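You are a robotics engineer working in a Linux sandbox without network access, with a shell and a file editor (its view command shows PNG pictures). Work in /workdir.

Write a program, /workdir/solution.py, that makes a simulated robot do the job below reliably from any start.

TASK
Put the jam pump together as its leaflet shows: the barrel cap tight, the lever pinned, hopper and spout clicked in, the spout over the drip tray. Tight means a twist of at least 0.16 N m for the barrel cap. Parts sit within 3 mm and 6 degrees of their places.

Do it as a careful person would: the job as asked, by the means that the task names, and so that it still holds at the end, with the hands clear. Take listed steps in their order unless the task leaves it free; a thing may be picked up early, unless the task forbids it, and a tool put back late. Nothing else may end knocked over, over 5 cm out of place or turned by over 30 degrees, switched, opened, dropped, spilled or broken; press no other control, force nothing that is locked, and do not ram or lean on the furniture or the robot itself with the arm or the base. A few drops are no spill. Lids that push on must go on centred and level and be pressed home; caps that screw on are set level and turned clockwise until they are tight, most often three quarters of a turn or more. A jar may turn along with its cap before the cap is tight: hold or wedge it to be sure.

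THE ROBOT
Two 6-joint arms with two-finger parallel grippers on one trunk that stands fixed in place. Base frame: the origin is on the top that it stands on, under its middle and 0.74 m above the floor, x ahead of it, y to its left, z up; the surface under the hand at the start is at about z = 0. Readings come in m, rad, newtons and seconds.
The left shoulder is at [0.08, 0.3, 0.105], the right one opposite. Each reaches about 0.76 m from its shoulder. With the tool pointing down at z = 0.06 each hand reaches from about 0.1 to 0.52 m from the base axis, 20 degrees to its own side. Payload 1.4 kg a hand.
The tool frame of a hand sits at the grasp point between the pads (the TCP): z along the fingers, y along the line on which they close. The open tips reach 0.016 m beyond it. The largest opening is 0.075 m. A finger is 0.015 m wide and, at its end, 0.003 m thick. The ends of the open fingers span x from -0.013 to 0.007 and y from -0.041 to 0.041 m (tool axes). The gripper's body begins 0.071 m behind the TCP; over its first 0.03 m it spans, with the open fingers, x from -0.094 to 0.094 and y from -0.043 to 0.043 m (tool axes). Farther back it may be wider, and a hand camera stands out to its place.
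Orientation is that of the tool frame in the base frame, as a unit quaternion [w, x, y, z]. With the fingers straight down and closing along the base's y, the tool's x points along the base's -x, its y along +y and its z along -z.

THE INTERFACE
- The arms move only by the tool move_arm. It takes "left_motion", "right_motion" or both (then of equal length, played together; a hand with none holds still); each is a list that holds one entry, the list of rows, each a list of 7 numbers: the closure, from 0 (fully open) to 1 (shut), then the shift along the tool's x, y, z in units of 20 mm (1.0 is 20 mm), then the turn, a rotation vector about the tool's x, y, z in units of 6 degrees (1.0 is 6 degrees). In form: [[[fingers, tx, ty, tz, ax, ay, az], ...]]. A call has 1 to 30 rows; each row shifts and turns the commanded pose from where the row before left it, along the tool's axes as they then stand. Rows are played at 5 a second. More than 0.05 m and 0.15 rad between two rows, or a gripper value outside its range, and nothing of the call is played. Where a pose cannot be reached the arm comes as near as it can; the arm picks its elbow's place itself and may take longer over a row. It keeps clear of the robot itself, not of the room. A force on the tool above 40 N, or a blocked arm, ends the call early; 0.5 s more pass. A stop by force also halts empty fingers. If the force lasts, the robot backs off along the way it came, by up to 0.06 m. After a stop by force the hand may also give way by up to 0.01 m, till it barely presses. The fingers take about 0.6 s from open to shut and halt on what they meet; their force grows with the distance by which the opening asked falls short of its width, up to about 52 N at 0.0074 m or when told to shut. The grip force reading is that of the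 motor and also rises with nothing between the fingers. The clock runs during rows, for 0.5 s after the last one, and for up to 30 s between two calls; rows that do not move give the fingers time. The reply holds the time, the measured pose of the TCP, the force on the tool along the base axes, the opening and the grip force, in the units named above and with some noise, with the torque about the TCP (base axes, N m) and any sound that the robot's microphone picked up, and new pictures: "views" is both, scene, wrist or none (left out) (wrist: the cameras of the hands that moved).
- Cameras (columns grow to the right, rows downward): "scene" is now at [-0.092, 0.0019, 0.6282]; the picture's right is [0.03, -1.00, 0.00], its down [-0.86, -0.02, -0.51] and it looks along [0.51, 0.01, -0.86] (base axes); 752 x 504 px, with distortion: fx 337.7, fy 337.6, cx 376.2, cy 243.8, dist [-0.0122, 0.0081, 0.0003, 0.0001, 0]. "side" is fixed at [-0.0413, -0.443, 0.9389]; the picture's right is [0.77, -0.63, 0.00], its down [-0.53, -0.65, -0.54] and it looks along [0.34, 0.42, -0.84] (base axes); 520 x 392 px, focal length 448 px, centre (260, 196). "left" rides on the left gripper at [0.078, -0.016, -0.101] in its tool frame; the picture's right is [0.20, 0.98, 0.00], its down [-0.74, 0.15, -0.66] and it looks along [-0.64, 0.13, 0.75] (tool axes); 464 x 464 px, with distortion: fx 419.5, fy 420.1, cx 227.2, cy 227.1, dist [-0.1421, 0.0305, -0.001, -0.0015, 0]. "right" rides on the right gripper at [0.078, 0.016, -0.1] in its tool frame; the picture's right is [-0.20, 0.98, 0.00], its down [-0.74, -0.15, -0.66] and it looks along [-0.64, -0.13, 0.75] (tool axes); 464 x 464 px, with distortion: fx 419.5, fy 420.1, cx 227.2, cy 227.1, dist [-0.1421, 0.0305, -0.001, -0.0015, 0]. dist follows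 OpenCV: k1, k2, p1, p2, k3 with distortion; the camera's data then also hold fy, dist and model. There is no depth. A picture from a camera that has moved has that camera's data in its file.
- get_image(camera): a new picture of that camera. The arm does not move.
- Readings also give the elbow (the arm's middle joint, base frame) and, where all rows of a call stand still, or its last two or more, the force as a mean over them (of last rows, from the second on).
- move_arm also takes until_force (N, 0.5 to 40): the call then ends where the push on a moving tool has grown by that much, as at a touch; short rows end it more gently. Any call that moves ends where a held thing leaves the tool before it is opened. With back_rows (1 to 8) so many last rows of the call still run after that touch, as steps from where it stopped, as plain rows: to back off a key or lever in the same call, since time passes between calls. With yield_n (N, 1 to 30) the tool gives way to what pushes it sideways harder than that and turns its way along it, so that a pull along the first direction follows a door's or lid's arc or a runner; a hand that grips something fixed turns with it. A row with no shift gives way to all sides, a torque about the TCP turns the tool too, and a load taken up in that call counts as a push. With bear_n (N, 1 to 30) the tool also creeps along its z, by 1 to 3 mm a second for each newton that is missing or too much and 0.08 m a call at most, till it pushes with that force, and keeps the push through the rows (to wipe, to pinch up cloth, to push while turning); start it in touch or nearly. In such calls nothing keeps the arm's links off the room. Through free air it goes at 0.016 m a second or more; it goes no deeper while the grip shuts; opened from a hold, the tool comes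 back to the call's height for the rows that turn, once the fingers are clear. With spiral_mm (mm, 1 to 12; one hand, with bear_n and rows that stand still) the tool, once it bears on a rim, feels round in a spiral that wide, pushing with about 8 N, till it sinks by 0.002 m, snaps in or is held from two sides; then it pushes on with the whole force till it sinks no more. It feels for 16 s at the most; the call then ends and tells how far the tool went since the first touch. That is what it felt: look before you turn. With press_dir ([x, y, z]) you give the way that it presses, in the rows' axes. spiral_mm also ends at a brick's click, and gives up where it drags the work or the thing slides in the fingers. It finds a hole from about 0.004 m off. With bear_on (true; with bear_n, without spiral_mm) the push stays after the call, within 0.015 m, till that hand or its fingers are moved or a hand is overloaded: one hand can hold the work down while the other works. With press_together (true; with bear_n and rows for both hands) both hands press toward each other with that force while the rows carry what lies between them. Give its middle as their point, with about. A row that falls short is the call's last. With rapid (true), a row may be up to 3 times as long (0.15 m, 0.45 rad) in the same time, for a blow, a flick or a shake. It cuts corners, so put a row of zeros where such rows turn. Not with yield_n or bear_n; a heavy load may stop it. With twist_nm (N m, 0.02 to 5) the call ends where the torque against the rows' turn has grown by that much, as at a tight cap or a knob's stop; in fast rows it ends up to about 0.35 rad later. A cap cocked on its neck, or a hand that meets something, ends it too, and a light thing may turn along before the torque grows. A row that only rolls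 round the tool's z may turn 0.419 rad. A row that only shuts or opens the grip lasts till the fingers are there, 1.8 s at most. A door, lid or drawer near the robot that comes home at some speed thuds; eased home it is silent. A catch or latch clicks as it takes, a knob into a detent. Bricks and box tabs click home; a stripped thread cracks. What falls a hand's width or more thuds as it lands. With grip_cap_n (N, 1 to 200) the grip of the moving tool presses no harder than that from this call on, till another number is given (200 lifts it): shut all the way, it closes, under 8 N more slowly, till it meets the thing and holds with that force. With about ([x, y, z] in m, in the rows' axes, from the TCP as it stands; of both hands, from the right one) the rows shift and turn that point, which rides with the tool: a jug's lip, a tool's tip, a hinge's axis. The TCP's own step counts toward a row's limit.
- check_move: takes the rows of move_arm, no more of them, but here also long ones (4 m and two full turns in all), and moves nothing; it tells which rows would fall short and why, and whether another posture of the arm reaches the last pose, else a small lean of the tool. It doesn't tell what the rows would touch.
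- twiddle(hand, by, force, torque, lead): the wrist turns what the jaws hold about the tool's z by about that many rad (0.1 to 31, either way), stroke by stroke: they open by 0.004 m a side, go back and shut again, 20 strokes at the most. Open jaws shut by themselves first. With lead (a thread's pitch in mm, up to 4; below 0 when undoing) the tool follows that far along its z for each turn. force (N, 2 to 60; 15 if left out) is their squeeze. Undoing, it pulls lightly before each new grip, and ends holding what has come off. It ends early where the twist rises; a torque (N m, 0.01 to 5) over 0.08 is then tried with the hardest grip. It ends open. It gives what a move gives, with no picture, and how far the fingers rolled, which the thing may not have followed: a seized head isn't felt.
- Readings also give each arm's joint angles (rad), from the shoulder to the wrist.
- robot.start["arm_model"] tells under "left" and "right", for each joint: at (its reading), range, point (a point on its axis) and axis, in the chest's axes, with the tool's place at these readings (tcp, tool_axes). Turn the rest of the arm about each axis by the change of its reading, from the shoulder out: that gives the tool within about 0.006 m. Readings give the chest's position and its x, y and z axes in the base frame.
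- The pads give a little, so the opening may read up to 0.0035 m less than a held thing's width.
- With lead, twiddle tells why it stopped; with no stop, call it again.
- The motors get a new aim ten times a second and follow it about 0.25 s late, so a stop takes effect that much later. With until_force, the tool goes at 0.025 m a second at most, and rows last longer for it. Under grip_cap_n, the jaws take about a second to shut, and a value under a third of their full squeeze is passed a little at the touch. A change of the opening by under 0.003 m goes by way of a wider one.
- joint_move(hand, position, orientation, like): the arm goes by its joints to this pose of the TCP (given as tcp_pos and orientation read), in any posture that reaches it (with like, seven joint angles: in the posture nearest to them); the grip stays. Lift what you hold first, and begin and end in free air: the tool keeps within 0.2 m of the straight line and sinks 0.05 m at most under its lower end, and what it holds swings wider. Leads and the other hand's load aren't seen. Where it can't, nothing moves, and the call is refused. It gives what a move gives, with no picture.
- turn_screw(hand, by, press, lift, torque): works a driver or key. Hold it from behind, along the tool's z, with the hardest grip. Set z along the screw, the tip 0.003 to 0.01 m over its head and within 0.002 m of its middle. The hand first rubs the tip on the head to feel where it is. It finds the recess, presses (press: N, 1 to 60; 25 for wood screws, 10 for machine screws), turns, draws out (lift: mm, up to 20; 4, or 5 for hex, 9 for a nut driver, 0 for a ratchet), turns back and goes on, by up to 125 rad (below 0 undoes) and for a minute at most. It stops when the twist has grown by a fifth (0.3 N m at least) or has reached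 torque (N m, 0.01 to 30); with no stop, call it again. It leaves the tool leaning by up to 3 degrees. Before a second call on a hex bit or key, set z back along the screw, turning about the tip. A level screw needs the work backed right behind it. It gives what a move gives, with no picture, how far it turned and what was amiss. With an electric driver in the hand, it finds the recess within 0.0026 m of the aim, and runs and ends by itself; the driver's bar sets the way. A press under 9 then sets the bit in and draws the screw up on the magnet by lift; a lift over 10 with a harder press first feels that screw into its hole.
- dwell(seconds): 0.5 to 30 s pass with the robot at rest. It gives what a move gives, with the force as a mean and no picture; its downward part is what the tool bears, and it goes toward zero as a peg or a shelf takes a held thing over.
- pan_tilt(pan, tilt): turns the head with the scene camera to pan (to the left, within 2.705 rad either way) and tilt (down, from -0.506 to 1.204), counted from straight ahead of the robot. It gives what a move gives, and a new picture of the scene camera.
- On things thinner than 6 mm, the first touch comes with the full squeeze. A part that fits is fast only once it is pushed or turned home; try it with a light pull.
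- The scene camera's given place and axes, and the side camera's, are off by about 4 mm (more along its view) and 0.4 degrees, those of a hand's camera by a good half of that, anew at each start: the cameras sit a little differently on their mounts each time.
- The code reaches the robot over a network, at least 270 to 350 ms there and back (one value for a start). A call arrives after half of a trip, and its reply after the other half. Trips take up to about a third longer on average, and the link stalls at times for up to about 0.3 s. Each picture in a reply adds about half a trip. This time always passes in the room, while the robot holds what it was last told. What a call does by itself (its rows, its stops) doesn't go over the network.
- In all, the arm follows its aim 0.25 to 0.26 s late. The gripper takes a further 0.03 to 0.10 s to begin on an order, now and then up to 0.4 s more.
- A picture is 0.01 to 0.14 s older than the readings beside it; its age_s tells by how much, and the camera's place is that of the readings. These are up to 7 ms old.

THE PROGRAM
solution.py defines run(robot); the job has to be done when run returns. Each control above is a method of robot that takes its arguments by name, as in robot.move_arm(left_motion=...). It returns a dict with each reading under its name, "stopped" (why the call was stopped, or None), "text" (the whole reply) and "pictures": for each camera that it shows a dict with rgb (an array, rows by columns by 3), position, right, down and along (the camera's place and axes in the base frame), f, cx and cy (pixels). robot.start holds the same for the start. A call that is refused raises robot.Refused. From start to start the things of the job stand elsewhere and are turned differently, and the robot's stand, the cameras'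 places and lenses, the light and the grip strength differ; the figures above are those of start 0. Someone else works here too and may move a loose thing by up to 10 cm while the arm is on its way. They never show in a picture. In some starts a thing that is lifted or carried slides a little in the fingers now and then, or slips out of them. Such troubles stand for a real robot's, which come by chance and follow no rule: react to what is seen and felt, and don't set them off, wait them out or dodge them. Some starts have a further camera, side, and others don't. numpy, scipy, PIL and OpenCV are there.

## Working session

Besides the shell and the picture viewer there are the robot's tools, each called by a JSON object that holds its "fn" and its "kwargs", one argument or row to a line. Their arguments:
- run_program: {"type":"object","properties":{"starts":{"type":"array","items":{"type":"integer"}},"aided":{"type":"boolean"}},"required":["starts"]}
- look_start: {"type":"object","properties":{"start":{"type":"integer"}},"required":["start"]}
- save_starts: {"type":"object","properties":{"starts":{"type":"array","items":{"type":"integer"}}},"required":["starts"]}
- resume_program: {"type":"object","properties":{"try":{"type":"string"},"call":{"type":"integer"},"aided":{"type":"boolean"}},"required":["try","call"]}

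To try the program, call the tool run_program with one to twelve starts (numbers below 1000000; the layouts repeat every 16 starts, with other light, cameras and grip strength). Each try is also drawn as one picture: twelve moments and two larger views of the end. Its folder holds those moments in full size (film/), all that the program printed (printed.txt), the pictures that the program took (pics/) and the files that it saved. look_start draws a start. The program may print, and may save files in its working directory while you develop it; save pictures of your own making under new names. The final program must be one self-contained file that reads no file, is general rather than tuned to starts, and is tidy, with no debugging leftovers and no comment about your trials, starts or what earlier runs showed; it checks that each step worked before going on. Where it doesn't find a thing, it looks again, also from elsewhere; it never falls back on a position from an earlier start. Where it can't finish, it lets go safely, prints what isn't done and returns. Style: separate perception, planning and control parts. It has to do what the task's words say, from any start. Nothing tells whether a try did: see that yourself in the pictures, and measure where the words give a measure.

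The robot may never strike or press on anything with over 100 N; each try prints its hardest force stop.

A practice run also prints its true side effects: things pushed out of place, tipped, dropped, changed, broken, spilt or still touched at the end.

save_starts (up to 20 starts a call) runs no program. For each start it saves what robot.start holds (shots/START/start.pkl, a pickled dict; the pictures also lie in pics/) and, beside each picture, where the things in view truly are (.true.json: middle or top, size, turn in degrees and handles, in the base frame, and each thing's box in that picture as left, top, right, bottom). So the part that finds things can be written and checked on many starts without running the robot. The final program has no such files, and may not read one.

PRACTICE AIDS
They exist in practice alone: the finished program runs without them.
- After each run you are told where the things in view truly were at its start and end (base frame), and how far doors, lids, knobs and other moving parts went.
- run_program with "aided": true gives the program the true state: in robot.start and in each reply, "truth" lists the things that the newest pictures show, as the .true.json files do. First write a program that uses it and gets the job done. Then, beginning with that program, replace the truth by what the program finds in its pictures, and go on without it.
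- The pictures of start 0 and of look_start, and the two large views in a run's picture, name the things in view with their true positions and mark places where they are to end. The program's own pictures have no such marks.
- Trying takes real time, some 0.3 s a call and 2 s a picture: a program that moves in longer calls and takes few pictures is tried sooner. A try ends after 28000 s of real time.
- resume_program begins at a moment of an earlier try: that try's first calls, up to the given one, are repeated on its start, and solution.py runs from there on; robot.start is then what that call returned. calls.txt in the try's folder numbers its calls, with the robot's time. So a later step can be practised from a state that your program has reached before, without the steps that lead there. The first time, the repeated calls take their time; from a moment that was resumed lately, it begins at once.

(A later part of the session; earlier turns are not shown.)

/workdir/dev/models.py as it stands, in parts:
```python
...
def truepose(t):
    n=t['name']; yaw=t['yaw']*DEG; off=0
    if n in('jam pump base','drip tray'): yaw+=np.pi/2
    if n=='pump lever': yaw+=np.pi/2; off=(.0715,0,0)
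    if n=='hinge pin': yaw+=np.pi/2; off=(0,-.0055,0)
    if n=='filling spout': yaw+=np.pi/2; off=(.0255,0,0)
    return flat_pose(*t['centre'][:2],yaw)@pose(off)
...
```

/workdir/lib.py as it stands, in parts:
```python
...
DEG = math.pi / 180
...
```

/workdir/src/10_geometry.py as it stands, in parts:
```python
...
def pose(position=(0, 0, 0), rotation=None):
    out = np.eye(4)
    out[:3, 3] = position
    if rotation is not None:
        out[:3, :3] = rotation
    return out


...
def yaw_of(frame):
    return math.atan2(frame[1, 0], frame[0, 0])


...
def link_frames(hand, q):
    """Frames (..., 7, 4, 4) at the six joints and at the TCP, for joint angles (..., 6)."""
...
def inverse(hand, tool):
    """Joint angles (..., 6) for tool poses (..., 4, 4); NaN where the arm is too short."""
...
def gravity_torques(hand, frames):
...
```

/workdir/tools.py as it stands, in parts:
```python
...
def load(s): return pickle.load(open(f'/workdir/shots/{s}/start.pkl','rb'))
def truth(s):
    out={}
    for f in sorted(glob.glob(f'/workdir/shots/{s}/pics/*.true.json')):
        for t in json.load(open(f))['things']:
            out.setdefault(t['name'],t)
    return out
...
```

```bash
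cd /workdir && cat src/32_belief.py src/34_tracking.py tools.py dev/t_ekf.py
```

```text
# ======================================================================================
# Perception, part 2: a Kalman filter over the arms' errors, the cameras' mounts and the things' poses
# ======================================================================================

OFFSET, SLOP, FLEX, ROOT = slice(0, 6), slice(6, 12), slice(12, 18), slice(18, 24)
SLOP_SPREAD = np.array([0.13, 0.07, 0.09, 0.1, 0.1, 0.12]) * DEG


def on_table(shift, angle):
    """Covariance of a thing that stands on the table, from mm and degrees."""
    return spread(np.array([shift, shift, 0.15]), np.array([0.05, 0.05, angle]))


class ArmModel:
    """Where an arm truly is for given joint readings."""

    def __init__(self, hand, errors):
        self.hand, self.offsets, self.flex = hand, errors[OFFSET] + errors[SLOP], errors[FLEX]
        foot = pose(arm_root(hand))
        self.root = foot @ exp6(errors[ROOT]) @ inv(foot)

    def torques(self, q):
        return gravity_torques(self.hand, link_frames(self.hand, q))

    def frames(self, q, load=0.0):
        return self.root @ link_frames(self.hand, q + self.offsets + self.flex * (self.torques(q) + load))

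    def tool(self, q, load=0.0):
        return self.frames(q, load)[..., 6, :, :]

    def joints(self, tool, load=0.0):
        """The readings that put the tool at these true poses; NaN where there are none."""
        q = inverse(self.hand, inv(self.root) @ tool) - self.offsets
        return q - self.flex * (self.torques(q) + load)


def arm_prior(hand):
    """Mean and covariance of an arm's errors; in a usual posture they nearly cancel at the fingertips."""
    mean = np.zeros(24)
    mean[FLEX] = np.array([0, 0.035, 0.08, 0.4, 0.7, 0]) * DEG
    root = np.diag(np.r_[np.array([0.8, 0.8, 1.3, 3.2, 1.8, 2.6]) * DEG, SLOP_SPREAD,
                         np.array([0.01, 0.025, 0.06, 0.15, 0.3, 0.01]) * DEG,
                         np.array([5, 5, 4]) * MM, np.array([0.5, 0.6, 0.02]) * DEG])
    frames = link_frames(hand, np.array([0.3, 0.45, 1.45, 1.2, 0, 0]))
    root[18:21, OFFSET] = -arm_jacobian(hand, frames, frames[6, :3, 3])[:3] @ root[OFFSET, OFFSET]
    return mean, root @ root.T


class Belief:
    """Each thing hangs on a parent: the room (None), a hand or another thing."""

    def __init__(self):
        self.mean, self.covariance = np.zeros(0), np.zeros((0, 0))
        self.slots, self.parents, self.nominal = {}, {}, {}
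        self.joints = {}
        for hand in HANDS:
            self._reset(hand, *arm_prior(hand))
            self.put(hand + " camera", hand, CAMERA_MOUNT[hand], spread(np.array([1.8, 1.8, 2.5]), 0.25))
        self.put("head", None, pose(), spread(0.01, 0.001))
        self.put("scene camera", "head", pose(), spread(np.array([3.5, 3.5, 5]), 0.4))

    def _reset(self, name, mean, covariance):
        if name not in self.slots:
            self.slots[name] = slice(len(self.mean), len(self.mean) + len(mean))
            self.mean, self.covariance = np.r_[self.mean, mean], np.pad(self.covariance, (0, len(mean)))
        slot = self.slots[name]
        self.covariance[slot], self.covariance[:, slot] = 0, 0
        self.mean[slot], self.covariance[slot, slot] = mean, covariance

    def put(self, name, parent, frame, covariance):
        self._reset(name, np.zeros(6), covariance)
        self.parents[name], self.nominal[name] = parent, frame

    def forget(self, name):
        self.parents.pop(name, None)

    def loosen(self, name, covariance):
        self.covariance[self.slots[name], self.slots[name]] += covariance

    def things(self):
        return [name for name in SHAPES if name in self.parents]

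    def arm(self, hand):
        return ArmModel(hand, self.mean[self.slots[hand]].copy())

    def read(self, hand, q):
        """Takes new joint readings; the joints' play is drawn anew as far as they have moved."""
        moved = np.abs(q - self.joints.get(hand, q)).max()
        self.joints[hand] = q
        if moved > 0.2 * DEG:
            kept = 0.9 * math.exp(-moved / 0.5)
            index = np.arange(len(self.mean))[self.slots[hand]][SLOP]
            self.mean[index] *= kept
            self.covariance[index] *= kept
            self.covariance[:, index] *= kept
            self.covariance[index, index] += (1 - kept ** 2) * SLOP_SPREAD ** 2

    def local(self, name):
        return self.nominal[name] @ exp6(self.mean[self.slots[name]])

    def where(self, name):
        if name is None:
            return pose()
        if name in HANDS:
            return self.arm(name).tool(self.joints[name])
        return self.where(self.parents[name]) @ self.local(name)

    def _linearise(self, name, joints):
        """A pose in the room, and its small motion in the room's axes for a change of the state."""
        if name is None:
            return pose(), np.zeros((6, len(self.mean)))
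        if name in HANDS:
            model, jacobian = self.arm(name), np.zeros((6, len(self.mean)))
            frames = model.frames(joints[name])
            twists = arm_jacobian(name, frames, np.zeros(3))
            jacobian[:, self.slots[name]] = np.c_[twists, twists, twists * model.torques(joints[name]),
                                                  adjoint(pose(arm_root(name)))]
            return frames[6], jacobian
        parent, jacobian = self._linearise(self.parents[name], joints)
        frame = parent @ self.local(name)
        jacobian[:, self.slots[name]] += adjoint(frame)
        return frame, jacobian

    def relative(self, viewer, name, joints=None):
        """A thing's pose as seen from a viewer, and its small motion in its own axes for a change of the state."""
        joints = {**self.joints, **(joints or {})}
        (eye, eye_jacobian), (frame, jacobian) = self._linearise(viewer, joints), self._linearise(name, joints)
        return inv(eye) @ frame, adjoint(inv(frame)) @ (jacobian - eye_jacobian)

    def expect(self, viewer, name, joints=None):
        placed, jacobian = self.relative(viewer, name, joints)
        return placed, jacobian @ self.covariance @ jacobian.T

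    def update(self, camera, name, fit, floor):
        """Takes in a fit that was made with this belief, widened by floor, as its prior."""
        before = self.mean.copy()
        for _ in range(3):
            placed, jacobian = self.relative(camera, name)
            cross = self.covariance @ jacobian.T
            expected = jacobian @ cross + floor
            surprise = log6(inv(placed) @ fit.placed) + jacobian @ (self.mean - before)
            self.mean = before + cross @ np.linalg.solve(expected, surprise)
        shrink = cross @ np.linalg.solve(fit.information @ expected + np.eye(6), fit.information) @ cross.T
        self.covariance -= (shrink + shrink.T) / 2


# ======================================================================================
# Perception, part 3: following known things in new pictures
# ======================================================================================

LEAST_SUPPORT = 0.56


def finger_shape():
    """The sharp edges of the open fingers, as the hand's own camera sees them."""
    s = Shape(1.5)
    for sign in (-1, 1):
        inner = sign * FULL_OPENING / 2 / MM
        tip, knee = (6.35, inner + 2.07 * sign, 16), (8.06, inner + 6.24 * sign, -13.95)
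        s.line(tip, knee, trim=2)
        s.line(knee, (9, inner + 20.95 * sign, -51.55), trim=4)
        s.line(tip, (6.35, inner, 16), trim=0.3)
        s.line((6.35, inner, 16), (-7.56, inner, 16), trim=1.5)
        s.line((-7.56, inner, 16), (-42, inner + 0.6 * sign, -30.7), trim=3)
    return s


def gripper_mask(picture, mount, opening, margin=4):
    """The pixels of a wrist picture that the fingers and their rail cover."""
    pieces = [np.array([(x, y, z) for x, z in ((12, -61), (12, -75), (-3, -61)) for y in np.linspace(-70, 70, 15)])]
    for sign in (-1, 1):
        slices = [np.array([(x, sign * (opening / 2 / MM + y), z)
                            for x, y in ((back, 0), (front, 0), (front, thick), (back, 0.3 * thick))])
                  for z, back, front, thick in FINGER_SLICES]
        pieces += [np.r_[a, b] for a, b in zip(slices, slices[1:])]
    mask = np.zeros(picture.rgb.shape[:2], np.uint8)
    for piece in pieces:
        corners = np.rint(picture.project(apply(inv(mount), piece * MM))).astype(np.int32)
        cv2.fillConvexPoly(mask, cv2.convexHull(corners), 1)
    return cv2.dilate(mask, cv2.getStructuringElement(cv2.MORPH_ELLIPSE, (2 * margin + 1, 2 * margin + 1))) > 0


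def arm_mask(picture, camera, centres):
    """The pixels that an arm's spheres cover."""
    mask = np.zeros(picture.rgb.shape[:2], np.uint8)
    local = apply(inv(camera), centres)
    for centre, pixel, radius in zip(local, picture.project(local), SPHERE_RADII):
        if centre[2] > 0.05 and np.abs(centre[:2]).max() < 1.5 * centre[2]:
            size = (radius + 4 * MM) * picture.focal[0] * np.linalg.norm(centre) / centre[2] ** 2
            cv2.circle(mask, tuple(int(v) for v in pixel), int(size) + 1, 1, -1)
    return mask > 0


def fit_floor(placed):
    """What a fit may be off by, however many edges agree: mostly along the line of sight."""
    sight = np.r_[inv(placed)[:3, 3], 0, 0, 0] * 0.003
    return spread(0.2, 0.12) + np.outer(sight, sight)


class Tracker:
    """Fits shapes to pictures where the belief expects them, and hands good fits back to it."""

    def __init__(self, belief):
        self.belief = belief

    def occluders(self, camera, name, placed):
        """The things that may stand between the camera and the named one."""
        back, out = inv(self.belief.where(camera)), []
        middle, radius = self._ball(name, placed)
        for other in self.belief.things():
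            other_placed = back @ self.belief.where(other)
            other_middle, other_radius = self._ball(other, other_placed)
            share = np.clip(other_middle @ middle / (middle @ middle), 0, 1)
            if other != name and np.linalg.norm(other_middle - share * middle) < other_radius + share * radius:
                out.append((SHAPES[other], other_placed, -MM if self.belief.parents[name] == other else MM))
        return out

    @staticmethod
    def _ball(name, placed):
        low, high = SHAPES[name].bounds
        return apply(placed, (low + high) / 2), np.linalg.norm(high - low) / 2

    def fit(self, picture, name):
        expected, covariance = self.belief.expect(picture.camera, name)
        return locate(picture, SHAPES[name], expected, covariance + fit_floor(expected),
                      self.occluders(picture.camera, name, expected))

    def follow(self, picture, name, least_points=25, least_support=LEAST_SUPPORT):
        """Returns the fit if the picture shows the thing about where it is believed to be."""
        fit = self.fit(picture, name)
        if fit is None or fit.count < least_points or fit.support < least_support or fit.surprise > 5.5:
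            return None
        self.belief.update(picture.camera, name, fit, fit_floor(fit.placed))
        return fit

    def follow_fingers(self, picture, hand):
        """Finds how the camera sits on its mount from a picture of the fully open fingers."""
        picture.blocked = np.zeros_like(picture.blocked)
        expected, covariance = self.belief.expect(picture.camera, hand)
        floor = spread(0.3, 0.3)
        fit = locate(picture, finger_shape(), expected, covariance + floor)
        if fit and fit.support > LEAST_SUPPORT and fit.surprise < 4.5:
            self.belief.update(picture.camera, hand, fit, floor)


import pickle, json, numpy as np, cv2, glob
from PIL import Image
def load(s): return pickle.load(open(f'/workdir/shots/{s}/start.pkl','rb'))
def truth(s):
    out={}
    for f in sorted(glob.glob(f'/workdir/shots/{s}/pics/*.true.json')):
        for t in json.load(open(f))['things']:
            out.setdefault(t['name'],t)
    return out
def save(name,img): Image.fromarray(np.ascontiguousarray(img)).save(f'/workdir/tmp/{name}.png')
def up(img,k): return cv2.resize(img,None,fx=k,fy=k,interpolation=cv2.INTER_CUBIC)
def grid(imgs,n):
    h=max(i.shape[0] for i in imgs); w=max(i.shape[1] for i in imgs)
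    r=(len(imgs)+n-1)//n
    o=np.zeros((r*h,n*w,3),np.uint8)
    for k,i in enumerate(imgs): o[k//n*h:k//n*h+i.shape[0],k%n*w:k%n*w+i.shape[1]]=i
    return o
def gam(img,g=0.7): return (255*(img/255.)**g).astype(np.uint8)
def label(img,t):
    img=np.ascontiguousarray(img).copy(); cv2.putText(img,str(t),(4,18),0,0.55,(0,255,255),2); return img
def draw(pic,items,k=2,g=0.7,flip=True):
    "items: (shape, placed, others, colour)"
    import lib
    im=up(gam(pic.rgb,g),k)
    for shape,placed,others,col in items:
        _,px,_,_=lib.seen_edges(pic,shape,placed,others)
        for p in px: cv2.circle(im,tuple(np.rint(((p+.5)*k-.5)*8).astype(int)),6,col,-1,cv2.LINE_AA,3)
    return im[::-1,::-1] if flip else im
def rectify(pic,F,x0,x1,y0,y1,k=4,step=10,g=.5):
    "F: plane frame in camera axes; ranges in mm; picture x right, y down"
    import lib
    xs=np.arange(x0,x1,1/k);ys=np.arange(y0,y1,1/k);X,Y=np.meshgrid(xs,ys)
    px=pic.project(lib.apply(F,np.stack([X,Y,0*X],-1)/1000)).astype(np.float32)
    im=cv2.remap(gam(pic.rgb,g),px,None,cv2.INTER_CUBIC); ov=im.copy()
    for x in range(int(np.ceil(x0/step))*step,x1,step): cv2.line(ov,(int((x-x0)*k),0),(int((x-x0)*k),im.shape[0]),(0,255,0) if x else (255,0,0),1)
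    for y in range(int(np.ceil(y0/step))*step,y1,step): cv2.line(ov,(0,int((y-y0)*k)),(im.shape[1],int((y-y0)*k)),(0,255,0) if y else (255,0,0),1)
    im=cv2.addWeighted(im,.7,ov,.3,0)
    for x in range(int(np.ceil(x0/step/2))*step*2,x1,step*2): cv2.putText(im,str(x),(int((x-x0)*k)-8,im.shape[0]-4),0,.4,(0,0,255),1)
    for y in range(int(np.ceil(y0/step/2))*step*2,y1,step*2): cv2.putText(im,str(y),(0,int((y-y0)*k)+4),0,.4,(0,0,255),1)
    return im
def toolpose(r,h):
    import lib
    return lib.pose(r[h+'_tcp_pos'],lib.Rotation.from_quat(np.roll(r[h+'_orientation'],-1)).as_matrix())
import sys,time; sys.path.insert(0,'/workdir')
from dev.models import *
NAME={'jam pump base':'base','drip tray':'tray','valve ball':'ball','valve cage':'cage','pump piston':'piston','barrel cap':'cap','pump lever':'lever','hinge pin':'pin','filling spout':'spout','jam hopper':'hopper','hopper lid':'lid'}
if __name__=='__main__':
  S=pickle.load(open('runs/006_start4/shots.pkl','rb')); b=Belief(); tr=Tracker(b); r=load(4)
  b.put('base',None,flat_pose(.363,.017,.01),on_table(4,1))
  for h in HANDS:
    b.read(h,qof(r,h)); tr.follow_fingers(Picture(r['pictures'][h],h+' camera'),h); print(h,log6(b.local(h+' camera')@inv(CAMERA_MOUNT[h]))*1000,(b.local(h+' camera')-CAMERA_MOUNT[h])[:3,3]*1000)
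  rng=np.random.default_rng(0)
  for h,off in (('left',0),('right',30)):
    for i in rng.permutation(30)[:14]+off:
        r=S[i][2]; b.read(h,qof(r,h)); p=Picture(r['pictures'][h],h+' camera'); p.blocked=gripper_mask(p,b.local(h+' camera'),r[h+'_width'])
        e,c=b.expect(p.camera,'base'); t=time.time(); f=tr.follow(p,'base'); d=log6(inv(e)@f.placed) if f else np.zeros(6)
        print(i,f and (round(f.support,2),f.count,round(f.surprise,1)),'%.1fs'%(time.time()-t),d[:3]*1000,d[3:]/DEG,np.sqrt(np.diag(c))[:3]*1000)
    m=b.mean[b.slots[h]]; print(m[OFFSET]/DEG,m[ROOT]*1000,log6(b.where('base'))*1000)
```

```bash
cd /workdir && cat solution.py | head -150; cat dev/models.py | tail -50; cat shots/0/pics/*scene*.true.json | head -c 5000
```

```text
import numpy as np, cv2, pickle, os, time
from scipy.spatial.transform import Rotation as Rot
def quatR(q): return Rot.from_quat([q[1],q[2],q[3],q[0]]).as_matrix()
def Rquat(R):
    x,y,z,w=Rot.from_matrix(R).as_quat(); return [w,x,y,z]
def rv(v): return Rot.from_rotvec(v).as_matrix()
def logR(R): return Rot.from_matrix(R).as_rotvec()
def Rz(a): return rv([0,0,a])
def Ry(a): return rv([0,a,0])
def Rx(a): return rv([a,0,0])
DOWN=np.diag([-1.,1,-1])
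D=np.pi/180
def tool(yaw=0,pitch=0): return Rz(yaw*D)@Ry(-pitch*D)@DOWN
class Bot:
    def __init__(s,robot):
        s.r=robot; s.last=robot.start; s.log=[]
        s.cmd={h:s.pose(h) for h in ('left','right')}
        s.grip={'left':0.,'right':0.}
    def pose(s,h): return np.array(s.last[h+'_tcp_pos']),quatR(s.last[h+'_orientation'])
    def rows(s,h,p,R,grip=None,step=0.04,ang=0.13,hold=0):
        p0,R0=s.cmd[h]; w=logR(R0.T@R)
        n=max(1,int(np.ceil(max(np.linalg.norm(p-p0)/step,np.linalg.norm(w)/ang))))
        g=s.grip[h] if grip is None else grip
        out=[];Rc=R0
        for i in range(n):
            out.append([g,*(Rc.T@(p-p0)/n/0.02),*(w/n/(6*D))]); Rc=Rc@rv(w/n)
        out+= [[g,0,0,0,0,0,0]]*hold
        return [[float(x) for x in r] for r in out]
    def go(s,h,p,R,grip=None,step=0.04,hold=0,views='none',**kw):
        p=np.array(p,float); rows=s.rows(h,p,R,grip,step,hold=hold)
        for i in range(0,len(rows),30):
            s.last=s.r.move_arm(**{h+'_motion':[rows[i:i+30]]},views=views if i+30>=len(rows) else 'none',**kw)
            if s.last['stopped']: print('STOP',s.last['stopped']); break
        s.cmd[h]=(p,R)
        if grip is not None: s.grip[h]=grip
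        q,Q=s.pose(h)
        print(h,'t',s.last['t'],'cmd',p.round(4),'err',((q-p)*1000).round(1),'rot',(logR(Q@R.T)/D).round(1),'F',s.last[h+'_contact_force'],'w',s.last[h+'_width'],'q',s.last[h+'_joint angles'])
        s.log.append(s.last)
        return s.last
    def dump(s,name='log.pkl'): pickle.dump(s.log,open(name,'wb'))
SG={'left':-1,'right':1}
LO=np.array([-2.583,-1.536,0.035,-1.536,-1.536,-2.059]);HI=np.array([3.019,2.059,3.054,1.536,1.536,2.059])
def ik(h,p,R):
    s=SG[h]; W=np.array(p)-R@np.array([0.044,0,0.1663])
    dx,dy=W[0]-0.06,W[1]+s*0.3
    a=np.arctan2(dy,dx); M=Rz(-a)@R
    ph=np.arcsin(np.clip(-M[1,2],-1,1)); th=np.arctan2(M[0,2],M[2,2]); ps=np.arctan2(M[1,0],M[1,1])
    if th<-0.5: th+=2*np.pi
    r=np.hypot(dx,dy)-0.02-0.074*np.sin(th); z=W[2]-0.105-0.074*np.cos(th)
    L1,L2,off=0.264,np.hypot(.06,.245),np.arctan2(.06,.245)
    c=(r*r+z*z-L1*L1-L2*L2)/(2*L1*L2)
    if abs(c)>1: return None
    e=np.arccos(c); q2=np.arctan2(r,z)-np.arctan2(L2*np.sin(e),L1+L2*np.cos(e)); q4=e+off
    return np.array([s*a,q2,q4,th-q2-q4,s*ph,s*ps])
def margin(h,p,R):
    q=ik(h,p,R)
    return -9 if q is None else min((q-LO).min(),(HI-q).min())
CAMP={'left':np.array([0.078,-0.016,-0.101]),'right':np.array([0.078,0.016,-0.100])}
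CAMA={'left':np.array([-0.64,0.13,0.75]),'right':np.array([-0.64,-0.13,0.75])}
def lookpose(h,target,R,dist):
    return np.array(target)-R@(CAMP[h]+CAMA[h]/np.linalg.norm(CAMA[h])*dist)
def safego(b,h,p,R,**kw):
    p0,R0=b.cmd[h]; w=logR(R0.T@R); p=np.array(p,float)
    m=min(margin(h,p0+(p-p0)*t,R0@rv(w*t)) for t in np.linspace(0.05,1,20))
    if m<0.04:
        print('skip',h,p.round(3),m); return None
    return b.go(h,p,R,**kw)
def fk(h,q):
    s=SG[h]; a=s*q[0]; th=q[1]+q[2]+q[3]; L2,off=np.hypot(.06,.245),np.arctan2(.06,.245)
    r=0.02+0.264*np.sin(q[1])+L2*np.sin(q[1]+q[2]-off)+0.074*np.sin(th)
    z=0.105+0.264*np.cos(q[1])+L2*np.cos(q[1]+q[2]-off)+0.074*np.cos(th)
    R=Rz(a)@Ry(th)@Rx(s*q[4])@Rz(s*q[5])
    return np.array([0.06+r*np.cos(a),-s*0.3+r*np.sin(a),z])+R@np.array([0.044,0,0.1663]),R
def jpath(h,a,b_):
    qa,qb=ik(h,*a),ik(h,*b_); n=int(np.abs(qa-qb).max()/0.1)+2
    return [fk(h,qa+(qb-qa)*t) for t in np.linspace(0,1,n)[1:]]
def play(b,h,poses,views='none',grip=None):
    rows=[]
    for p,R in poses:
        rows+=b.rows(h,p,R,grip,step=0.045,ang=0.145); b.cmd[h]=(p,R)
    if grip is not None: b.grip[h]=grip
    for i in range(0,len(rows),30):
        b.last=b.r.move_arm(**{h+'_motion':[rows[i:i+30]]},views=views if i+30>=len(rows) else 'none')
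        if b.last['stopped']: print('STOP',b.last['stopped'])
    b.log.append(b.last)
GP=np.array([[x,y,z] for x,y,z in [(0,.04,.016),(0,-.04,.016),(0,0,0),(-.02,.043,-.04),(-.02,-.043,-.04)]+[(x,y,z) for x in(-.094,-.05,0,.05,.1) for y in(-.045,0,.045) for z in(-.071,-.12)]])
def clear(p,R,things):
    P=p+GP@R.T; d=P[:,2].min()
    for t in things:
        c=np.array(t['centre']);s=np.array(t['size'])/2
        if t['tilt']: s=np.array([.03,.03,.01])
        L=(P-c)@Rz(t['yaw']*D)
        if t['name']=='leaflet': d=min(d,(0.535+0.37*P[:,2]-P[:,0]).min()); continue
        if t['name']=='jam pump base':
            for c2,s2 in (((0,0.035,-0.035),(.098,.065,.05)),((0.06,0.055,0),(.02,.02,.083)),((0,0,-0.075),(.1,.1,.008))):
                d=min(d,np.linalg.norm(np.maximum(np.abs(L-c2)-s2,0),axis=1).min())
            continue
        d=min(d,np.linalg.norm(np.maximum(np.abs(L)-s,0),axis=1).min())
    return d
def viewpose(h,target,az,el,dist,things):
    v=np.array([np.cos(az*D)*np.cos(el*D),np.sin(az*D)*np.cos(el*D),-np.sin(el*D)])
    a=CAMA[h]/np.linalg.norm(CAMA[h]); ax=np.cross(a,v); R0=rv(ax/np.linalg.norm(ax)*np.arccos(a@v))
    best=None
    for roll in np.arange(0,360,5):
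        R=rv(v*roll*D)@R0@Ry(-10*D)
        p=np.array(target)-v*dist-R@CAMP[h]
        m=margin(h,p,R)
        if m<0.06: continue
        c=clear(p,R,things)
        if c<0.022: continue
        sc=min(m,0.4)+min(c,0.05)*10-R[2,2]*0.3
        if best is None or sc>best[0]: best=(sc,p,R)
    return best and best[1:]
def travel(b,h,goal,things,views='none'):
    a=b.cmd[h]
    def ok(path): return all(clear(p,R,things)>0.02 for p,R in path)
    rng=np.random.default_rng(0)
    path=jpath(h,a,goal)
    if not ok(path):
        qa,qb=ik(h,*a),ik(h,*goal)
        for k in range(600):
            s=0.2+k/500
            m1=np.clip(qa+(qb-qa)*.2+rng.normal(size=6)*s*[.3,1,1,1,.3,.3],LO+.1,HI-.1); m2=np.clip(qb+(m1-qa)*.8,LO+.1,HI-.1)
            A,B=fk(h,m1),fk(h,m2)
            if ik(h,*A) is None or ik(h,*B) is None or abs(ik(h,*A)-m1).max()>.01 or abs(ik(h,*B)-m2).max()>.01: continue
            path=jpath(h,a,A)+jpath(h,A,B)+jpath(h,B,goal)
            if ok(path): break
        else: print('nopath'); return False
    play(b,h,path,views); return True
def run(robot):
    b=Bot(robot); T=robot.start['truth']; L=[]; h='right'
    def mv(tag,p,R,hold=0,**kw):
        rows=b.rows(h,np.array(p),R,None,kw.pop('step',.04),hold=hold); r=robot.move_arm(right_motion=[rows],**kw); b.last=r
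        b.cmd[h]=(np.array(p),R); L.append((tag,b.cmd[h],{k:v for k,v in r.items() if k!='pictures'}))
        if r['stopped']: b.cmd[h]=b.pose(h)
    b.grip[h]=1.
    mv('go',[.33,-.42,.10],tool(-25,15))
    for i,R in enumerate((tool(-25,38),tool(-25,15)@Rx(.5),tool(-25,-10)@Rz(1.2)@Ry(.3))):
        p=np.array([.33,-.46,.07]); mv('go',p,R); p[2]=.025; mv('go',p,R)
        for k in range(10):
            p=p-[0,0,.004]; mv(i,p,R,hold=3)
            if abs(b.last['right_contact_force'][2])>17: break
        for d in ((0,.003,0),(0,-.003,0),(.003,0,0),(-.003,0,0)): mv(i,p+d,R,hold=3)
        p[2]=.07; mv('go',p,R)
    pickle.dump(L,open('log.pkl','wb'))
    for k in range(6):
        s.line((c[k][0],-g.L,c[k][1]),(c[k][0],0,c[k][1]),1.5)
        for y in (-g.L,0): s.line((c[k][0],y,c[k][1]),(c[k-1][0],y,c[k-1][1]),1)
    for a in (0,60,120): s.solids.append((False,pose(np.array((0,-g.L/2,g.zc))*MM,rot(EY*a*DEG)),np.array([g.R/2,g.L/2,g.R*.866])*MM))
    s.cylinder((0,0,g.zc),(0,g.y1,g.zc),g.r); s.limb((0,0,g.zc),(0,g.y1,g.zc),g.r); s.limb((0,g.y1,g.zc),(0,g.y2,g.zc),g.r,g.r2); s.circle((0,g.y2,g.zc),g.r2,EY)
    return s
def spout(p):
    g=O(p); s=Shape(1.5); s.drum(0,0,g.r,g.z0,g.h-1,[(g.tr,g.h),(g.r,g.z0)]); s.drum(0,0,g.sr,0,g.z0,[(g.sr,0)])
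    a,b,c=(-g.r,0,g.za),(g.xb,0,g.zb),(g.xc,0,g.zc)
    s.limb(a,b,g.ra,g.rb); s.limb(b,c,g.rb,g.rc); s.cylinder(a,b,g.rb); s.cylinder(b,c,g.rc); s.circle(c,g.rc,unit(np.subtract(c,b))); return s
def hopper(p):
    g=O(p); s=Shape(2); s.drum(0,0,g.r,0,g.h,[(g.r,g.z0),(g.r,g.h),(g.ri,g.h)])
    s.limb((0,0,g.h),(0,0,g.z1),g.rc,g.R); s.limb((0,0,g.z1),(0,0,g.top),g.R); s.circle((0,0,g.top),g.R2); s.circle((0,0,g.top),g.Ri); return s
def lid(p):
    g=O(p); s=Shape(2); s.drum(0,0,g.R,g.z0,g.z1,[(g.R,g.z0),(g.R,g.z1)]); s.spacing=1.2
    s.drum(0,0,g.nr,g.z2,g.z3); s.drum(0,0,g.kr,g.z3,g.top-1,[(g.kr,g.z3),(g.tr,g.top)]); return s
MAKE={'jam pump base':base,'drip tray':tray,'valve ball':ball,'valve cage':cage,'pump piston':piston,'barrel cap':cap,'pump lever':lever,'hinge pin':pin,'filling spout':spout,'jam hopper':hopper,'hopper lid':lid}
P0={'drip tray':dict(a=26,b=48,r=6,h=17,w=1.5,a2=25,b2=47,z0=.5),'valve ball':dict(r=8),'valve cage':dict(r=17.3,h=8,z0=.3,sr=6,top=30,tr=5.5),
'pump piston':dict(r=13,h=16,r0=12.5,z0=.5,ro=13.1,o0=6.5,o1=9.5,sr=4,top=80,tr=3.3),'barrel cap':dict(r=24.7,h2=14,z0=.3,tr=23.7,h=18,hr=5.2),
'pump lever':dict(w=10,x0=-93,x1=10,z0=1,z1=17,hz=9,hr=4,xe=-152,zc=9,r=9,re=7,xh=-94),'hinge pin':dict(R=11,zc=9.53,L=22,r=3.5,y1=28,y2=33,r2=2),
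'filling spout':dict(r=11,z0=12,h=41,tr=10.3,sr=7,za=33,xb=-45,zb=31,xc=-61,zc=26,ra=3.5,rb=3.5,rc=2.5),
'jam hopper':dict(r=25.5,h=20,z0=.3,ri=22,z1=62,rc=24,R=46,top=104,R2=46,Ri=43),'hopper lid':dict(R=48,z0=7,z1=9,nr=6,z2=15,z3=23,kr=11,top=33,tr=10.3)}
_P=pickle.load(open('/workdir/tmp/ba2.pkl','rb'))[0]
P0['jam pump base']={k:float(v)*1.012 for k,v in _P.items() if k not in('noz','nr3','nz3','ar3','az3','sr3','sz3','owall')}|dict(pr=2,br=4,pfront=-98,py=98)
def truepose(t):
    n=t['name']; yaw=t['yaw']*DEG; off=0
    if n in('jam pump base','drip tray'): yaw+=np.pi/2
    if n=='pump lever': yaw+=np.pi/2; off=(.0715,0,0)
    if n=='hinge pin': yaw+=np.pi/2; off=(0,-.0055,0)
    if n=='filling spout': yaw+=np.pi/2; off=(.0255,0,0)
    return flat_pose(*t['centre'][:2],yaw)@pose(off)
MOUNT={'left':exp6(np.array([0.0781,-0.0161,-0.1006,-0.5994,-0.4877,1.304])),'right':exp6(np.array([0.0781,0.0163,-0.0996,-0.514,-0.633,1.6898]))}
def qof(r,h): return np.delete(r[h+'_joint angles'],2)-[0,0,0,0,np.pi/2,0]
def mask(pic,cam_in_tool,w,grow=5):
    m=np.zeros(pic.rgb.shape[:2],np.uint8); T=inv(cam_in_tool)
    sl=[(16,-7.5,6.5,2.1),(0,-19.5,7.4,4.3),(-14,-30,8,6.3),(-32,-43,8.5,13.5),(-52,-60,9,21.5),(-62,-68,9,25)]
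    for d in (-1,1):
        R=[np.array([(x,d*(w*500+y),z) for x,y in ((x0,0),(x1,0),(x1,t),(x0,t*.3))])*MM for z,x0,x1,t in sl]
        for a,b in zip(R,R[1:]):
            cv2.fillConvexPoly(m,cv2.convexHull(np.rint(pic.project(apply(T,np.r_[a,b]))).astype(np.int32)),1)
    rack=np.array([(x,y,z) for x,z in ((12,-61),(12,-75),(-3,-61)) for y in np.linspace(-70,70,15)])*MM
    cv2.fillConvexPoly(m,cv2.convexHull(np.rint(pic.project(apply(T,rack))).astype(np.int32)),1)
    return cv2.dilate(m,cv2.getStructuringElement(cv2.MORPH_ELLIPSE,(2*grow+1,)*2))>0
if __name__=='__main__':
    S=pickle.load(open('runs/007_start4/shots.pkl','rb')); T=truth(4); ims=[]
    for i in (0,3,9,23,26,30,39,44,49):
        n,h,r=S[i]; pic=Picture(r['pictures'][h]); pic.blocked=mask(pic,MOUNT[h],r[h+'_width'])
        im=draw(pic,[(MAKE[k](P0[k]),inv(pic.frame)@truepose(T[k]),(),(0,255,0)) for k in MAKE],k=1,flip=False)
        im[ndimage.binary_dilation(pic.blocked)&~pic.blocked]=(255,0,255); ims.append(label(im[::-1,::-1],i))
    save('a',cv2.resize(grid(ims,3),None,fx=.8,fy=.8,interpolation=cv2.INTER_AREA))
{"time_s": 0.0, "things": [{"name": "jam pump base", "centre": [0.371, 0.003, 0.083], "size": [0.196, 0.196, 0.165], "yaw": -85.0, "tilt": 0, "foot_top_z": [0.0, 0.165], "box": [336, 122, 428, 247]}, {"name": "drip tray", "centre": [0.195, 0.117, 0.009], "size": [0.096, 0.052, 0.017], "yaw": -170.0, "tilt": 0, "foot_top_z": [0.0, 0.017], "box": [307, 252, 337, 300]}, {"name": "valve ball", "centre": [0.475, 0.181, 0.008], "size": [0.016, 0.016, 0.016], "yaw": -167.0, "tilt": 0, "foot_top_z": [0.0, 0.016], "box": [305, 168, 312, 175]}, {"name": "valve cage", "centre": [0.21, 0.344, 0.015], "size": [0.035, 0.035, 0.03], "yaw": 125.0, "tilt": 0, "foot_top_z": [0.0, 0.03], "box": [205, 260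, 223, 276]}, {"name": "pump piston", "centre": [0.183, 0.005, 0.04], "size": [0.026, 0.026, 0.08], "yaw": -113.0, "tilt": 0, "foot_top_z": [0.0, 0.08], "box": [370, 265, 384, 290]}, {"name": "pump lever", "centre": [0.462, -0.309, 0.009], "size": [0.018, 0.163, 0.018], "yaw": 100.0, "tilt": 0, "foot_top_z": [0.0, 0.018], "box": [495, 154, 525, 209]}, {"name": "hinge pin", "centre": [0.274, -0.15, 0.01], "size": [0.019, 0.022, 0.055], "yaw": -84.0, "tilt": 90, "foot_top_z": [0.0, 0.019], "box": [438, 240, 465, 250]}, {"name": "hopper lid", "centre": [0.386, 0.327, 0.017], "size": [0.096, 0.096, 0.033], "yaw": -109.0, "tilt": 0, "foot_top_z": [0.0, 0.033], "box": [219, 183, 262, 217]}, {"name": "barrel cap", "centre": [0.253, -0.271, 0.009], "size": [0.05, 0.05, 0.018], "yaw": 104.0, "tilt": 0, "foot_top_z": [0.0, 0.018], "box": [496, 243, 522, 268]}, {"name": "filling spout", "centre": [0.123, 0.206, 0.021], "size": [0.022, 0.073, 0.041], "yaw": -39.0, "tilt": 0, "foot_top_z": [0.0, 0.041], "box": [253, 289, 283, 317]}, {"name": "jam hopper", "centre": [0.348, 0.186, 0.052], "size": [0.094, 0.092, 0.104], "yaw": -81.0, "tilt": 0, "foot_top_z": [0.0, 0.104], "box": [266, 168, 316, 226]}, {"name": "sliding lid", "centre": [0.364, 0.446, 0.014], "size": [0.066, 0.063, 0.027], "yaw": -90.0, "tilt": 0, "foot_top_z": [0.0, 0.027], "box": [178, 194, 206, 219]}, {"name": "sliding lid", "centre": [0.264, 0.446, 0.014], "size": [0.066, 0.063, 0.027], "yaw": -90.0, "tilt": 0, "foot_top_z": [0.0, 0.027], "box": [188, 231, 193, 241]}, {"name": "sliding lid", "centre": [0.364, 0.542, 0.014], "size": [0.066, 0.063, 0.027], "yaw": -90.0, "tilt": 0, "foot_top_z": [0.0, 0.027]}, {"name": "sliding lid", "centre": [0.264, 0.542, 0.014], "size": [0.066, 0.063, 0.027], "yaw": -90.0, "tilt": 0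, "foot_top_z": [0.0, 0.027], "box": [107, 229, 141, 257]}, {"name": "leaflet", "centre": [0.629, 0.02, 0.133], "size": [0.42, 0.193, 0.265], "yaw": -90.0, "tilt": 0, "foot_top_z": [0.0, 0.265], "box": [277, 13, 476, 159]}]}
```

View /workdir/start0/pics/000_scene.png

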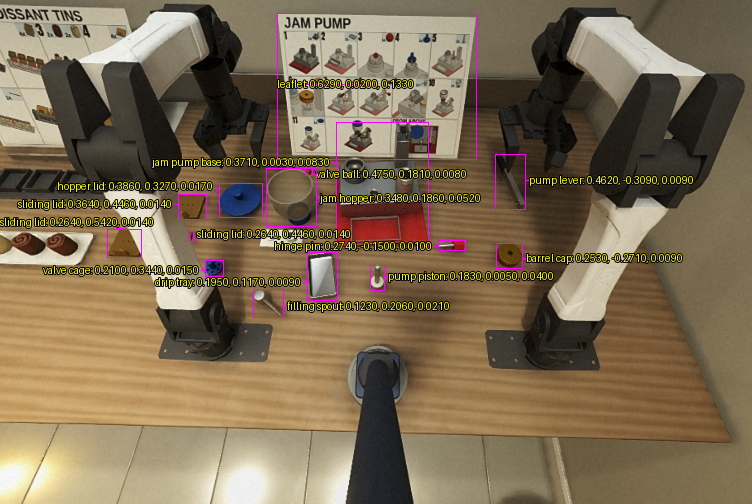

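```bash
cd /workdir && cat > dev/lay.py <<'E'
import sys; sys.path.insert(0,'/workdir')
from dev.t_ekf import *
for s in range(16):
    T=truth(s); print(s,' '.join('%s(%d,%d,%d)'%(NAME[n],*(truepose(t)[:2,3]*1000),yaw_of(truepose(t))/DEG) if NAME[n] in('base','tray','lever','pin','spout') else '%s(%d,%d)'%(NAME[n],*(truepose(t)[:2,3]*1000)) for n,t in sorted(T.items()) if n in NAME), '| missing',[v for n,v in NAME.items() if n not in T])
E
python dev/lay.py; head -12 dev/models.py; cat runs/008_start4/calls.txt | head -8; ls runs/008_start4
```

```text
0 cap(253,-271) tray(195,117,-80) spout(139,225,51) pin(274,-155,5) lid(386,327) hopper(348,186) base(371,3,4) lever(391,-321,-170) piston(183,5) ball(475,181) cage(210,344) | missing []
1 cap(382,-162) tray(127,-50,-169) spout(289,293,88) pin(205,-189,-10) lid(363,381) hopper(381,231) base(319,53,5) lever(257,-226,149) piston(306,-161) ball(75,47) cage(216,415) | missing []
2 cap(331,-188) tray(227,309,121) spout(429,-135,99) pin(212,-69,-2) lid(488,321) hopper(396,189) base(360,20,0) lever(490,-146,-85) piston(166,-144) ball(475,222) cage(181,59) | missing []
3 cap(317,-246) tray(105,120,175) spout(165,312,55) pin(283,-69,3) lid(368,423) hopper(433,291) base(366,115,3) lever(474,-202,-49) piston(181,-129) ball(188,100) cage(227,203) | missing []
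4 cap(380,-262) tray(103,-54,-2) spout(133,148,-131) pin(192,-190,-29) lid(381,331) hopper(462,187) base(360,20,0) lever(488,-9,89) piston(358,-135) ball(212,84) cage(225,342) | missing []
5 cap(373,-298) tray(194,-133,-33) spout(504,204,160) pin(249,-256,-38) lid(179,114) hopper(399,155) base(391,-74,-9) lever(438,-249,103) piston(160,-33) ball(180,213) cage(432,319) | missing []
6 cap(281,-432) tray(180,-162,-47) spout(166,23,-29) pin(250,-319,3) lid(392,221) hopper(395,95) base(401,-93,10) lever(441,-293,102) piston(240,47) ball(289,204) cage(105,128) | missing []
7 cap(170,-219) tray(180,39,-167) spout(490,199,-96) pin(310,-206,10) lid(179,279) hopper(415,197) base(360,20,0) lever(450,-294,-64) piston(119,-96) ball(369,309) cage(493,105) | missing []
8 cap(171,-475) tray(171,-277,-5) spout(214,-47,108) pin(325,-560,3) lid(318,16) hopper(339,-122) base(329,-317,2) lever(556,-474,140) piston(275,-563) ball(166,26) cage(146,-114) | missing []
9 cap(343,-137) tray(176,184,-46) spout(222,26,107) pin(254,-184,-31) lid(365,354) hopper(382,226) base(374,41,-4) lever(158,-44,94) piston(403,-250) ball(447,419) cage(162,306) | missing []
10 cap(190,-97) tray(143,54,-33) spout(187,200,-101) pin(352,-195,5) lid(331,322) hopper(403,180) base(356,8,3) lever(474,-204,103) piston(440,-136) ball(426,283) cage(177,315) | missing []
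11 cap(349,-393) tray(155,-370,-171) spout(165,-146,-117) pin(226,-364,-12) lid(387,123) hopper(395,-3) base(354,-179,3) lever(401,-352,96) piston(226,-451) ball(486,-5) cage(107,2) | missing []
12 cap(409,-120) tray(214,-28,-101) spout(258,367,-163) pin(334,-213,-18) lid(402,375) hopper(362,215) base(383,41,2) lever(89,-182,-101) piston(244,116) ball(172,200) cage(172,418) | missing []
13 cap(243,-46) tray(-46,234,74) spout(-45,508,91) pin(94,80,22) lid(374,486) hopper(225,332) base(250,161,-4) lever(-72,139,81) piston(330,-19) ball(281,426) cage(98,460) | missing []
14 cap(424,-301) tray(138,-83,23) spout(256,263,16) pin(332,-222,14) lid(127,119) hopper(393,219) base(351,24,6) lever(489,-64,-90) piston(363,-127) ball(349,389) cage(536,297) | missing []
15 cap(212,-700) tray(347,-566,10) spout(125,-228,-161) pin(134,-459,3) lid(299,-89) hopper(400,-210) base(376,-380,3) lever(445,-541,111) piston(133,-542) ball(176,-52) cage(408,-94) | missing []
import sys,os; os.environ['OMP_NUM_THREADS']='1'; os.environ['OPENBLAS_NUM_THREADS']='1'; sys.path.insert(0,'/workdir')
from tools import *
from lib import *
np.set_printoptions(linewidth=200,suppress=True,precision=2)
def rbox(s,x0,x1,y0,y1,z0,z1,r,low=False):
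    s.box(x0+r,x1-r,y0+r,y1-r,z0,z1); s.box(x0,x1,y0+r,y1-r,z0+r*low,z1-r); s.box(x0+r,x1-r,y0,y1,z0+r*low,z1-r)
    c=[(x0+r,y0+r),(x1-r,y0+r),(x1-r,y1-r),(x0+r,y1-r)]
    for k in range(4):
        for z in [z1-r]+[z0+r]*low: s.limb((*c[k-1],z),(*c[k],z),r)
        if not low: s.limb((*c[k],z0+r),(*c[k],z1-r),r)
def O(p): return type('P',(),p)
def base(p):
1 2.2 s move_arm
2 3.3 s move_arm
3 4.7 s move_arm
4 6.2 s move_arm
5 7.2 s move_arm
6 8.5 s move_arm
7 10.0 s move_arm
8 11.2 s move_arm
calls.txt
film
film.png
log.pkl
pics
printed.txt
solution.py
```

```bash
cd /workdir && cat > /tmp/a.py <<'E'
import sys; sys.path.insert(0,'/workdir')
from dev.models import *
L=pickle.load(open('runs/008_start4/log.pkl','rb'))
import glob
for f in ['runs/008_start4/log.pkl']+glob.glob('runs/009*/log.pkl'):
  L=pickle.load(open(f,'rb')); print(f,len(L))
  for i,(tag,cmd,r) in enumerate(L):
    if i<4 or tag=='go' or r['stopped']:
        h='right'; q=qof(r,h); qc=inverse(h,pose(*cmd)); print(i,tag,q.round(2),(qc-q)/DEG,gravity_torques(h,link_frames(h,q))[1:5],r['stopped'] and r['stopped'][:20])
print(L[3][2]['text'])
print({k:v for k,v in L[3][2].items() if k not in('text','truth')})
for s in range(0,16,3):
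    r=load(s); print(r['left_tcp_pos'],r['left_orientation'],r['right_tcp_pos'],r['right_orientation'])
E
python /tmp/a.py
```

```text
runs/008_start4/log.pkl 205
0 rand [ 0.65 -0.02  1.57  1.06  0.02  0.04] [ 0.03  0.16 -0.17  0.15  0.03 -0.01] [ 5.62  5.76  0.85 -0.01] None
1 rand [0.65 0.   1.57 1.05 0.02 0.04] [-0.13  0.21 -0.24 -0.   -0.13 -0.3 ] [ 5.8   5.78  0.85 -0.01] None
2 rand [0.65 0.03 1.53 1.06 0.02 0.04] [-0.18  0.27 -0.36  0.28 -0.21 -0.38] [ 6.    5.77  0.85 -0.01] None
3 rand [0.64 0.03 1.53 1.06 0.02 0.03] [-0.13 -0.31  0.27  0.04 -0.36 -0.4 ] [ 6.02  5.77  0.85 -0.01] None
199 until3 [-0.47  0.26  1.98  0.64 -0.01 -0.03] [ 0.13  0.62  1.08 -1.82  0.1   0.09] [7.36 5.23 0.51 0.  ] stopped in row 16 (r
201 until6 [-0.46  0.26  1.98  0.64 -0.01 -0.03] [ 0.02  0.62  1.08 -1.53  0.1  -0.02] [7.37 5.24 0.51 0.  ] stopped in row 16 (r
runs/009_start2/log.pkl 47
0 go [-0.42  0.02  1.9   0.96  0.01  0.02] [-0.07 -0.04 -0.18  0.27 -0.26 -0.08] [ 5.78  5.62  0.51 -0.  ] None
1 go [-0.56 -0.22  2.34  0.37 -0.07 -0.09] [-0.17 -0.12  0.2  -0.07 -0.2  -0.3 ] [4.06 5.94 1.   0.03] None
2 go [-0.56 -0.15  2.47  0.16 -0.07 -0.1 ] [-0.17  0.3   0.14 -0.37 -0.2  -0.07] [4.3  5.56 1.01 0.03] None
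3 0 [-0.56 -0.14  2.48  0.14 -0.07 -0.1 ] [ 0.    0.17  0.16 -0.08 -0.14 -0.07] [4.35 5.51 1.01 0.03] None
12 go [-0.56 -0.23  2.35  0.36 -0.07 -0.1 ] [ 0.11  0.17 -0.66  0.39 -0.14 -0.07] [4.   5.92 1.   0.03] None
13 go [-0.29  0.16  1.93  0.86  0.53  0.17] [ 0.14  0.5  -0.58  0.52  0.18  0.32] [ 6.73  5.35  0.39 -0.26] None
14 go [-0.29  0.22  2.04  0.69  0.53  0.16] [ 0.37  0.58 -0.36  0.56  0.18  0.43] [ 6.95  5.07  0.4  -0.26] None
29 go [-0.28  0.17  1.92  0.87  0.55  0.17] [-0.26  0.22 -0.36  0.01 -0.97  0.32] [ 6.75  5.33  0.37 -0.27] None
30 go [-0.64  0.54  1.4   1.49 -0.18  0.89] [-5.6   2.44  0.73  0.44 -0.    0.03] [ 9.16  4.8  -0.29  0.09] None
31 go [-0.64  0.53  1.46  1.42 -0.19  0.89] [-6.    5.98  3.85 -4.74  0.23  0.09] [ 9.07  4.81 -0.26  0.09] stopped in row 2 (ri
32 2 [-0.64  0.53  1.48  1.39 -0.18  0.89] [-5.88  6.3   2.64 -3.61  0.11  0.09] [ 9.06  4.8  -0.25  0.09] stopped in row 3 (ri
33 2 [-0.64  0.54  1.49  1.38 -0.18  0.89] [-5.77  6.1   2.56 -4.08 -0.17  0.03] [ 9.09  4.76 -0.27  0.09] stopped in row 4 (ri
34 2 [-0.64  0.54  1.51  1.36 -0.18  0.89] [-5.77  6.44  1.89 -3.51 -0.17  0.03] [ 9.07  4.75 -0.26  0.09] stopped in row 3 (ri
35 2 [-0.64  0.55  1.53  1.35 -0.18  0.89] [-5.77  5.98  1.49 -3.4   0.11 -0.2 ] [ 9.12  4.7  -0.28  0.09] stopped in row 4 (ri
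36 2 [-0.64  0.56  1.53  1.35 -0.19  0.89] [-5.66  5.64  1.59 -4.14  0.34  0.03] [ 9.16  4.65 -0.31  0.09] stopped in row 5 (ri
38 2 [-0.64  0.58  1.54  1.33 -0.18  0.89] [-5.77  5.69  1.58 -4.46 -0.   -0.2 ] [ 9.21  4.61 -0.31  0.09] stopped in row 3 (ri
40 2 [-0.64  0.58  1.56  1.3  -0.18  0.89] [-5.66  6.35  1.28 -4.42  0.11  0.09] [ 9.21  4.59 -0.3   0.09] stopped in row 2 (ri
41 2 [-0.64  0.58  1.57  1.28 -0.18  0.89] [-5.77  6.35  0.91 -3.88 -0.06 -0.08] [ 9.23  4.57 -0.3   0.09] stopped in row 3 (ri
42 2 [-0.64  0.6   1.57  1.29 -0.18  0.89] [-5.33  5.25  1.91 -5.1  -0.11  0.4 ] [ 9.27  4.53 -0.33  0.09] stopped in row 5 (ri
44 2 [-0.64  0.61  1.57  1.31 -0.2   0.89] [-5.36  5.58  0.55 -5.21  0.64  0.32] [ 9.29  4.49 -0.36  0.09] stopped in row 2 (ri
46 go [-0.65  0.61  1.5   1.51 -0.18  0.89] [-4.97 -1.63 -4.66 -1.05 -0.    0.03] [ 9.24  4.38 -0.56  0.08] stopped in row 3 (ri
t: 6.1
left_tcp_pos: [0.3949, 0.2972, 0.1142]
left_orientation: [-0.017, -0.001, 1.0, -0.001]
left_contact_force: [-0.2, 0.5, 0.3]
left_mean force: [-0.07, -0.35, 0.05]
left_ft_torque: [-0.01, -0.01, 0.0]
left_width: 0.075
left_grasp_force: 0.1
left_joint angles: [0.007, 0.449, 0.0, 1.321, 1.403, 1.569, 0.007]
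left_elbow: [0.1952, 0.2991, 0.3431]
right_tcp_pos: [0.3304, -0.4608, 0.0223]
right_orientation: [0.319, 0.206, 0.922, -0.072]
right_contact_force: [0.4, 1.1, 0.5]
right_mean force: [0.28, -0.42, 0.32]
right_ft_torque: [0.02, 0.0, -0.02]
right_width: 0.0
right_grasp_force: 46.3
right_joint angles: [-0.562, -0.138, 0.0, 2.48, 0.136, 1.496, -0.098]
right_elbow: [0.0458, -0.2909, 0.3669]
right joints allow a turn about the tool's z of: [2.269, -1.92]
chest position: [-0.0, -0.0, 0.1052]
chest axes: [[1.0, 0.0, 0.0], [0.0, 1.0, 0.0], [0.0, 0.0, 1.0]]
head pan, tilt: [0.33, 1.058]
{'stopped': None, 't': 6.1, 'left_tcp_pos': [0.3949, 0.2972, 0.1142], 'left_orientation': [-0.017, -0.001, 1.0, -0.001], 'left_contact_force': [-0.2, 0.5, 0.3], 'left_mean force': [-0.07, -0.35, 0.05], 'left_ft_torque': [-0.01, -0.01, 0.0], 'left_width': 0.075, 'left_grasp_force': 0.1, 'left_joint angles': [0.007, 0.449, 0.0, 1.321, 1.403, 1.569, 0.007], 'left_elbow': [0.1952, 0.2991, 0.3431], 'right_tcp_pos': [0.3304, -0.4608, 0.0223], 'right_orientation': [0.319, 0.206, 0.922, -0.072], 'right_contact_force': [0.4, 1.1, 0.5], 'right_mean force': [0.28, -0.42, 0.32], 'right_ft_torque': [0.02, 0.0, -0.02], 'right_width': 0.0, 'right_grasp_force': 46.3, 'right_joint angles': [-0.562, -0.138, 0.0, 2.48, 0.136, 1.496, -0.098], 'right_elbow': [0.0458, -0.2909, 0.3669], "right joints allow a turn about the tool's z of": [2.269, -1.92], 'chest position': [-0.0, -0.0, 0.1052], 'chest axes': [[1.0, 0.0, 0.0], [0.0, 1.0, 0.0], [0.0, 0.0, 1.0]], 'head pan, tilt': [0.33, 1.058]}
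[0.3966, 0.2968, 0.1187] [-0.013, 0.0, 1.0, -0.002] [0.3985, -0.2972, 0.1255] [-0.012, 0.001, 1.0, 0.001]
[0.3974, 0.2972, 0.1238] [-0.011, 0.001, 1.0, -0.002] [0.3979, -0.2971, 0.1191] [-0.015, -0.001, 1.0, 0.002]
[0.3985, 0.2972, 0.111] [-0.01, 0.0, 1.0, -0.002] [0.398, -0.2968, 0.1188] [-0.016, -0.003, 1.0, 0.003]
[0.3962, 0.2966, 0.116] [-0.014, 0.0, 1.0, -0.002] [0.3965, -0.2974, 0.1227] [-0.017, 0.001, 1.0, 0.001]
[0.397, 0.2966, 0.1143] [-0.012, 0.0, 1.0, -0.003] [0.3956, -0.2971, 0.1217] [-0.018, -0.001, 1.0, 0.002]
[0.3962, 0.2975, 0.1157] [-0.013, 0.0, 1.0, -0.001] [0.0681, -0.5713, 0.1157] [-0.001, 0.003, 1.0, 0.0]
```

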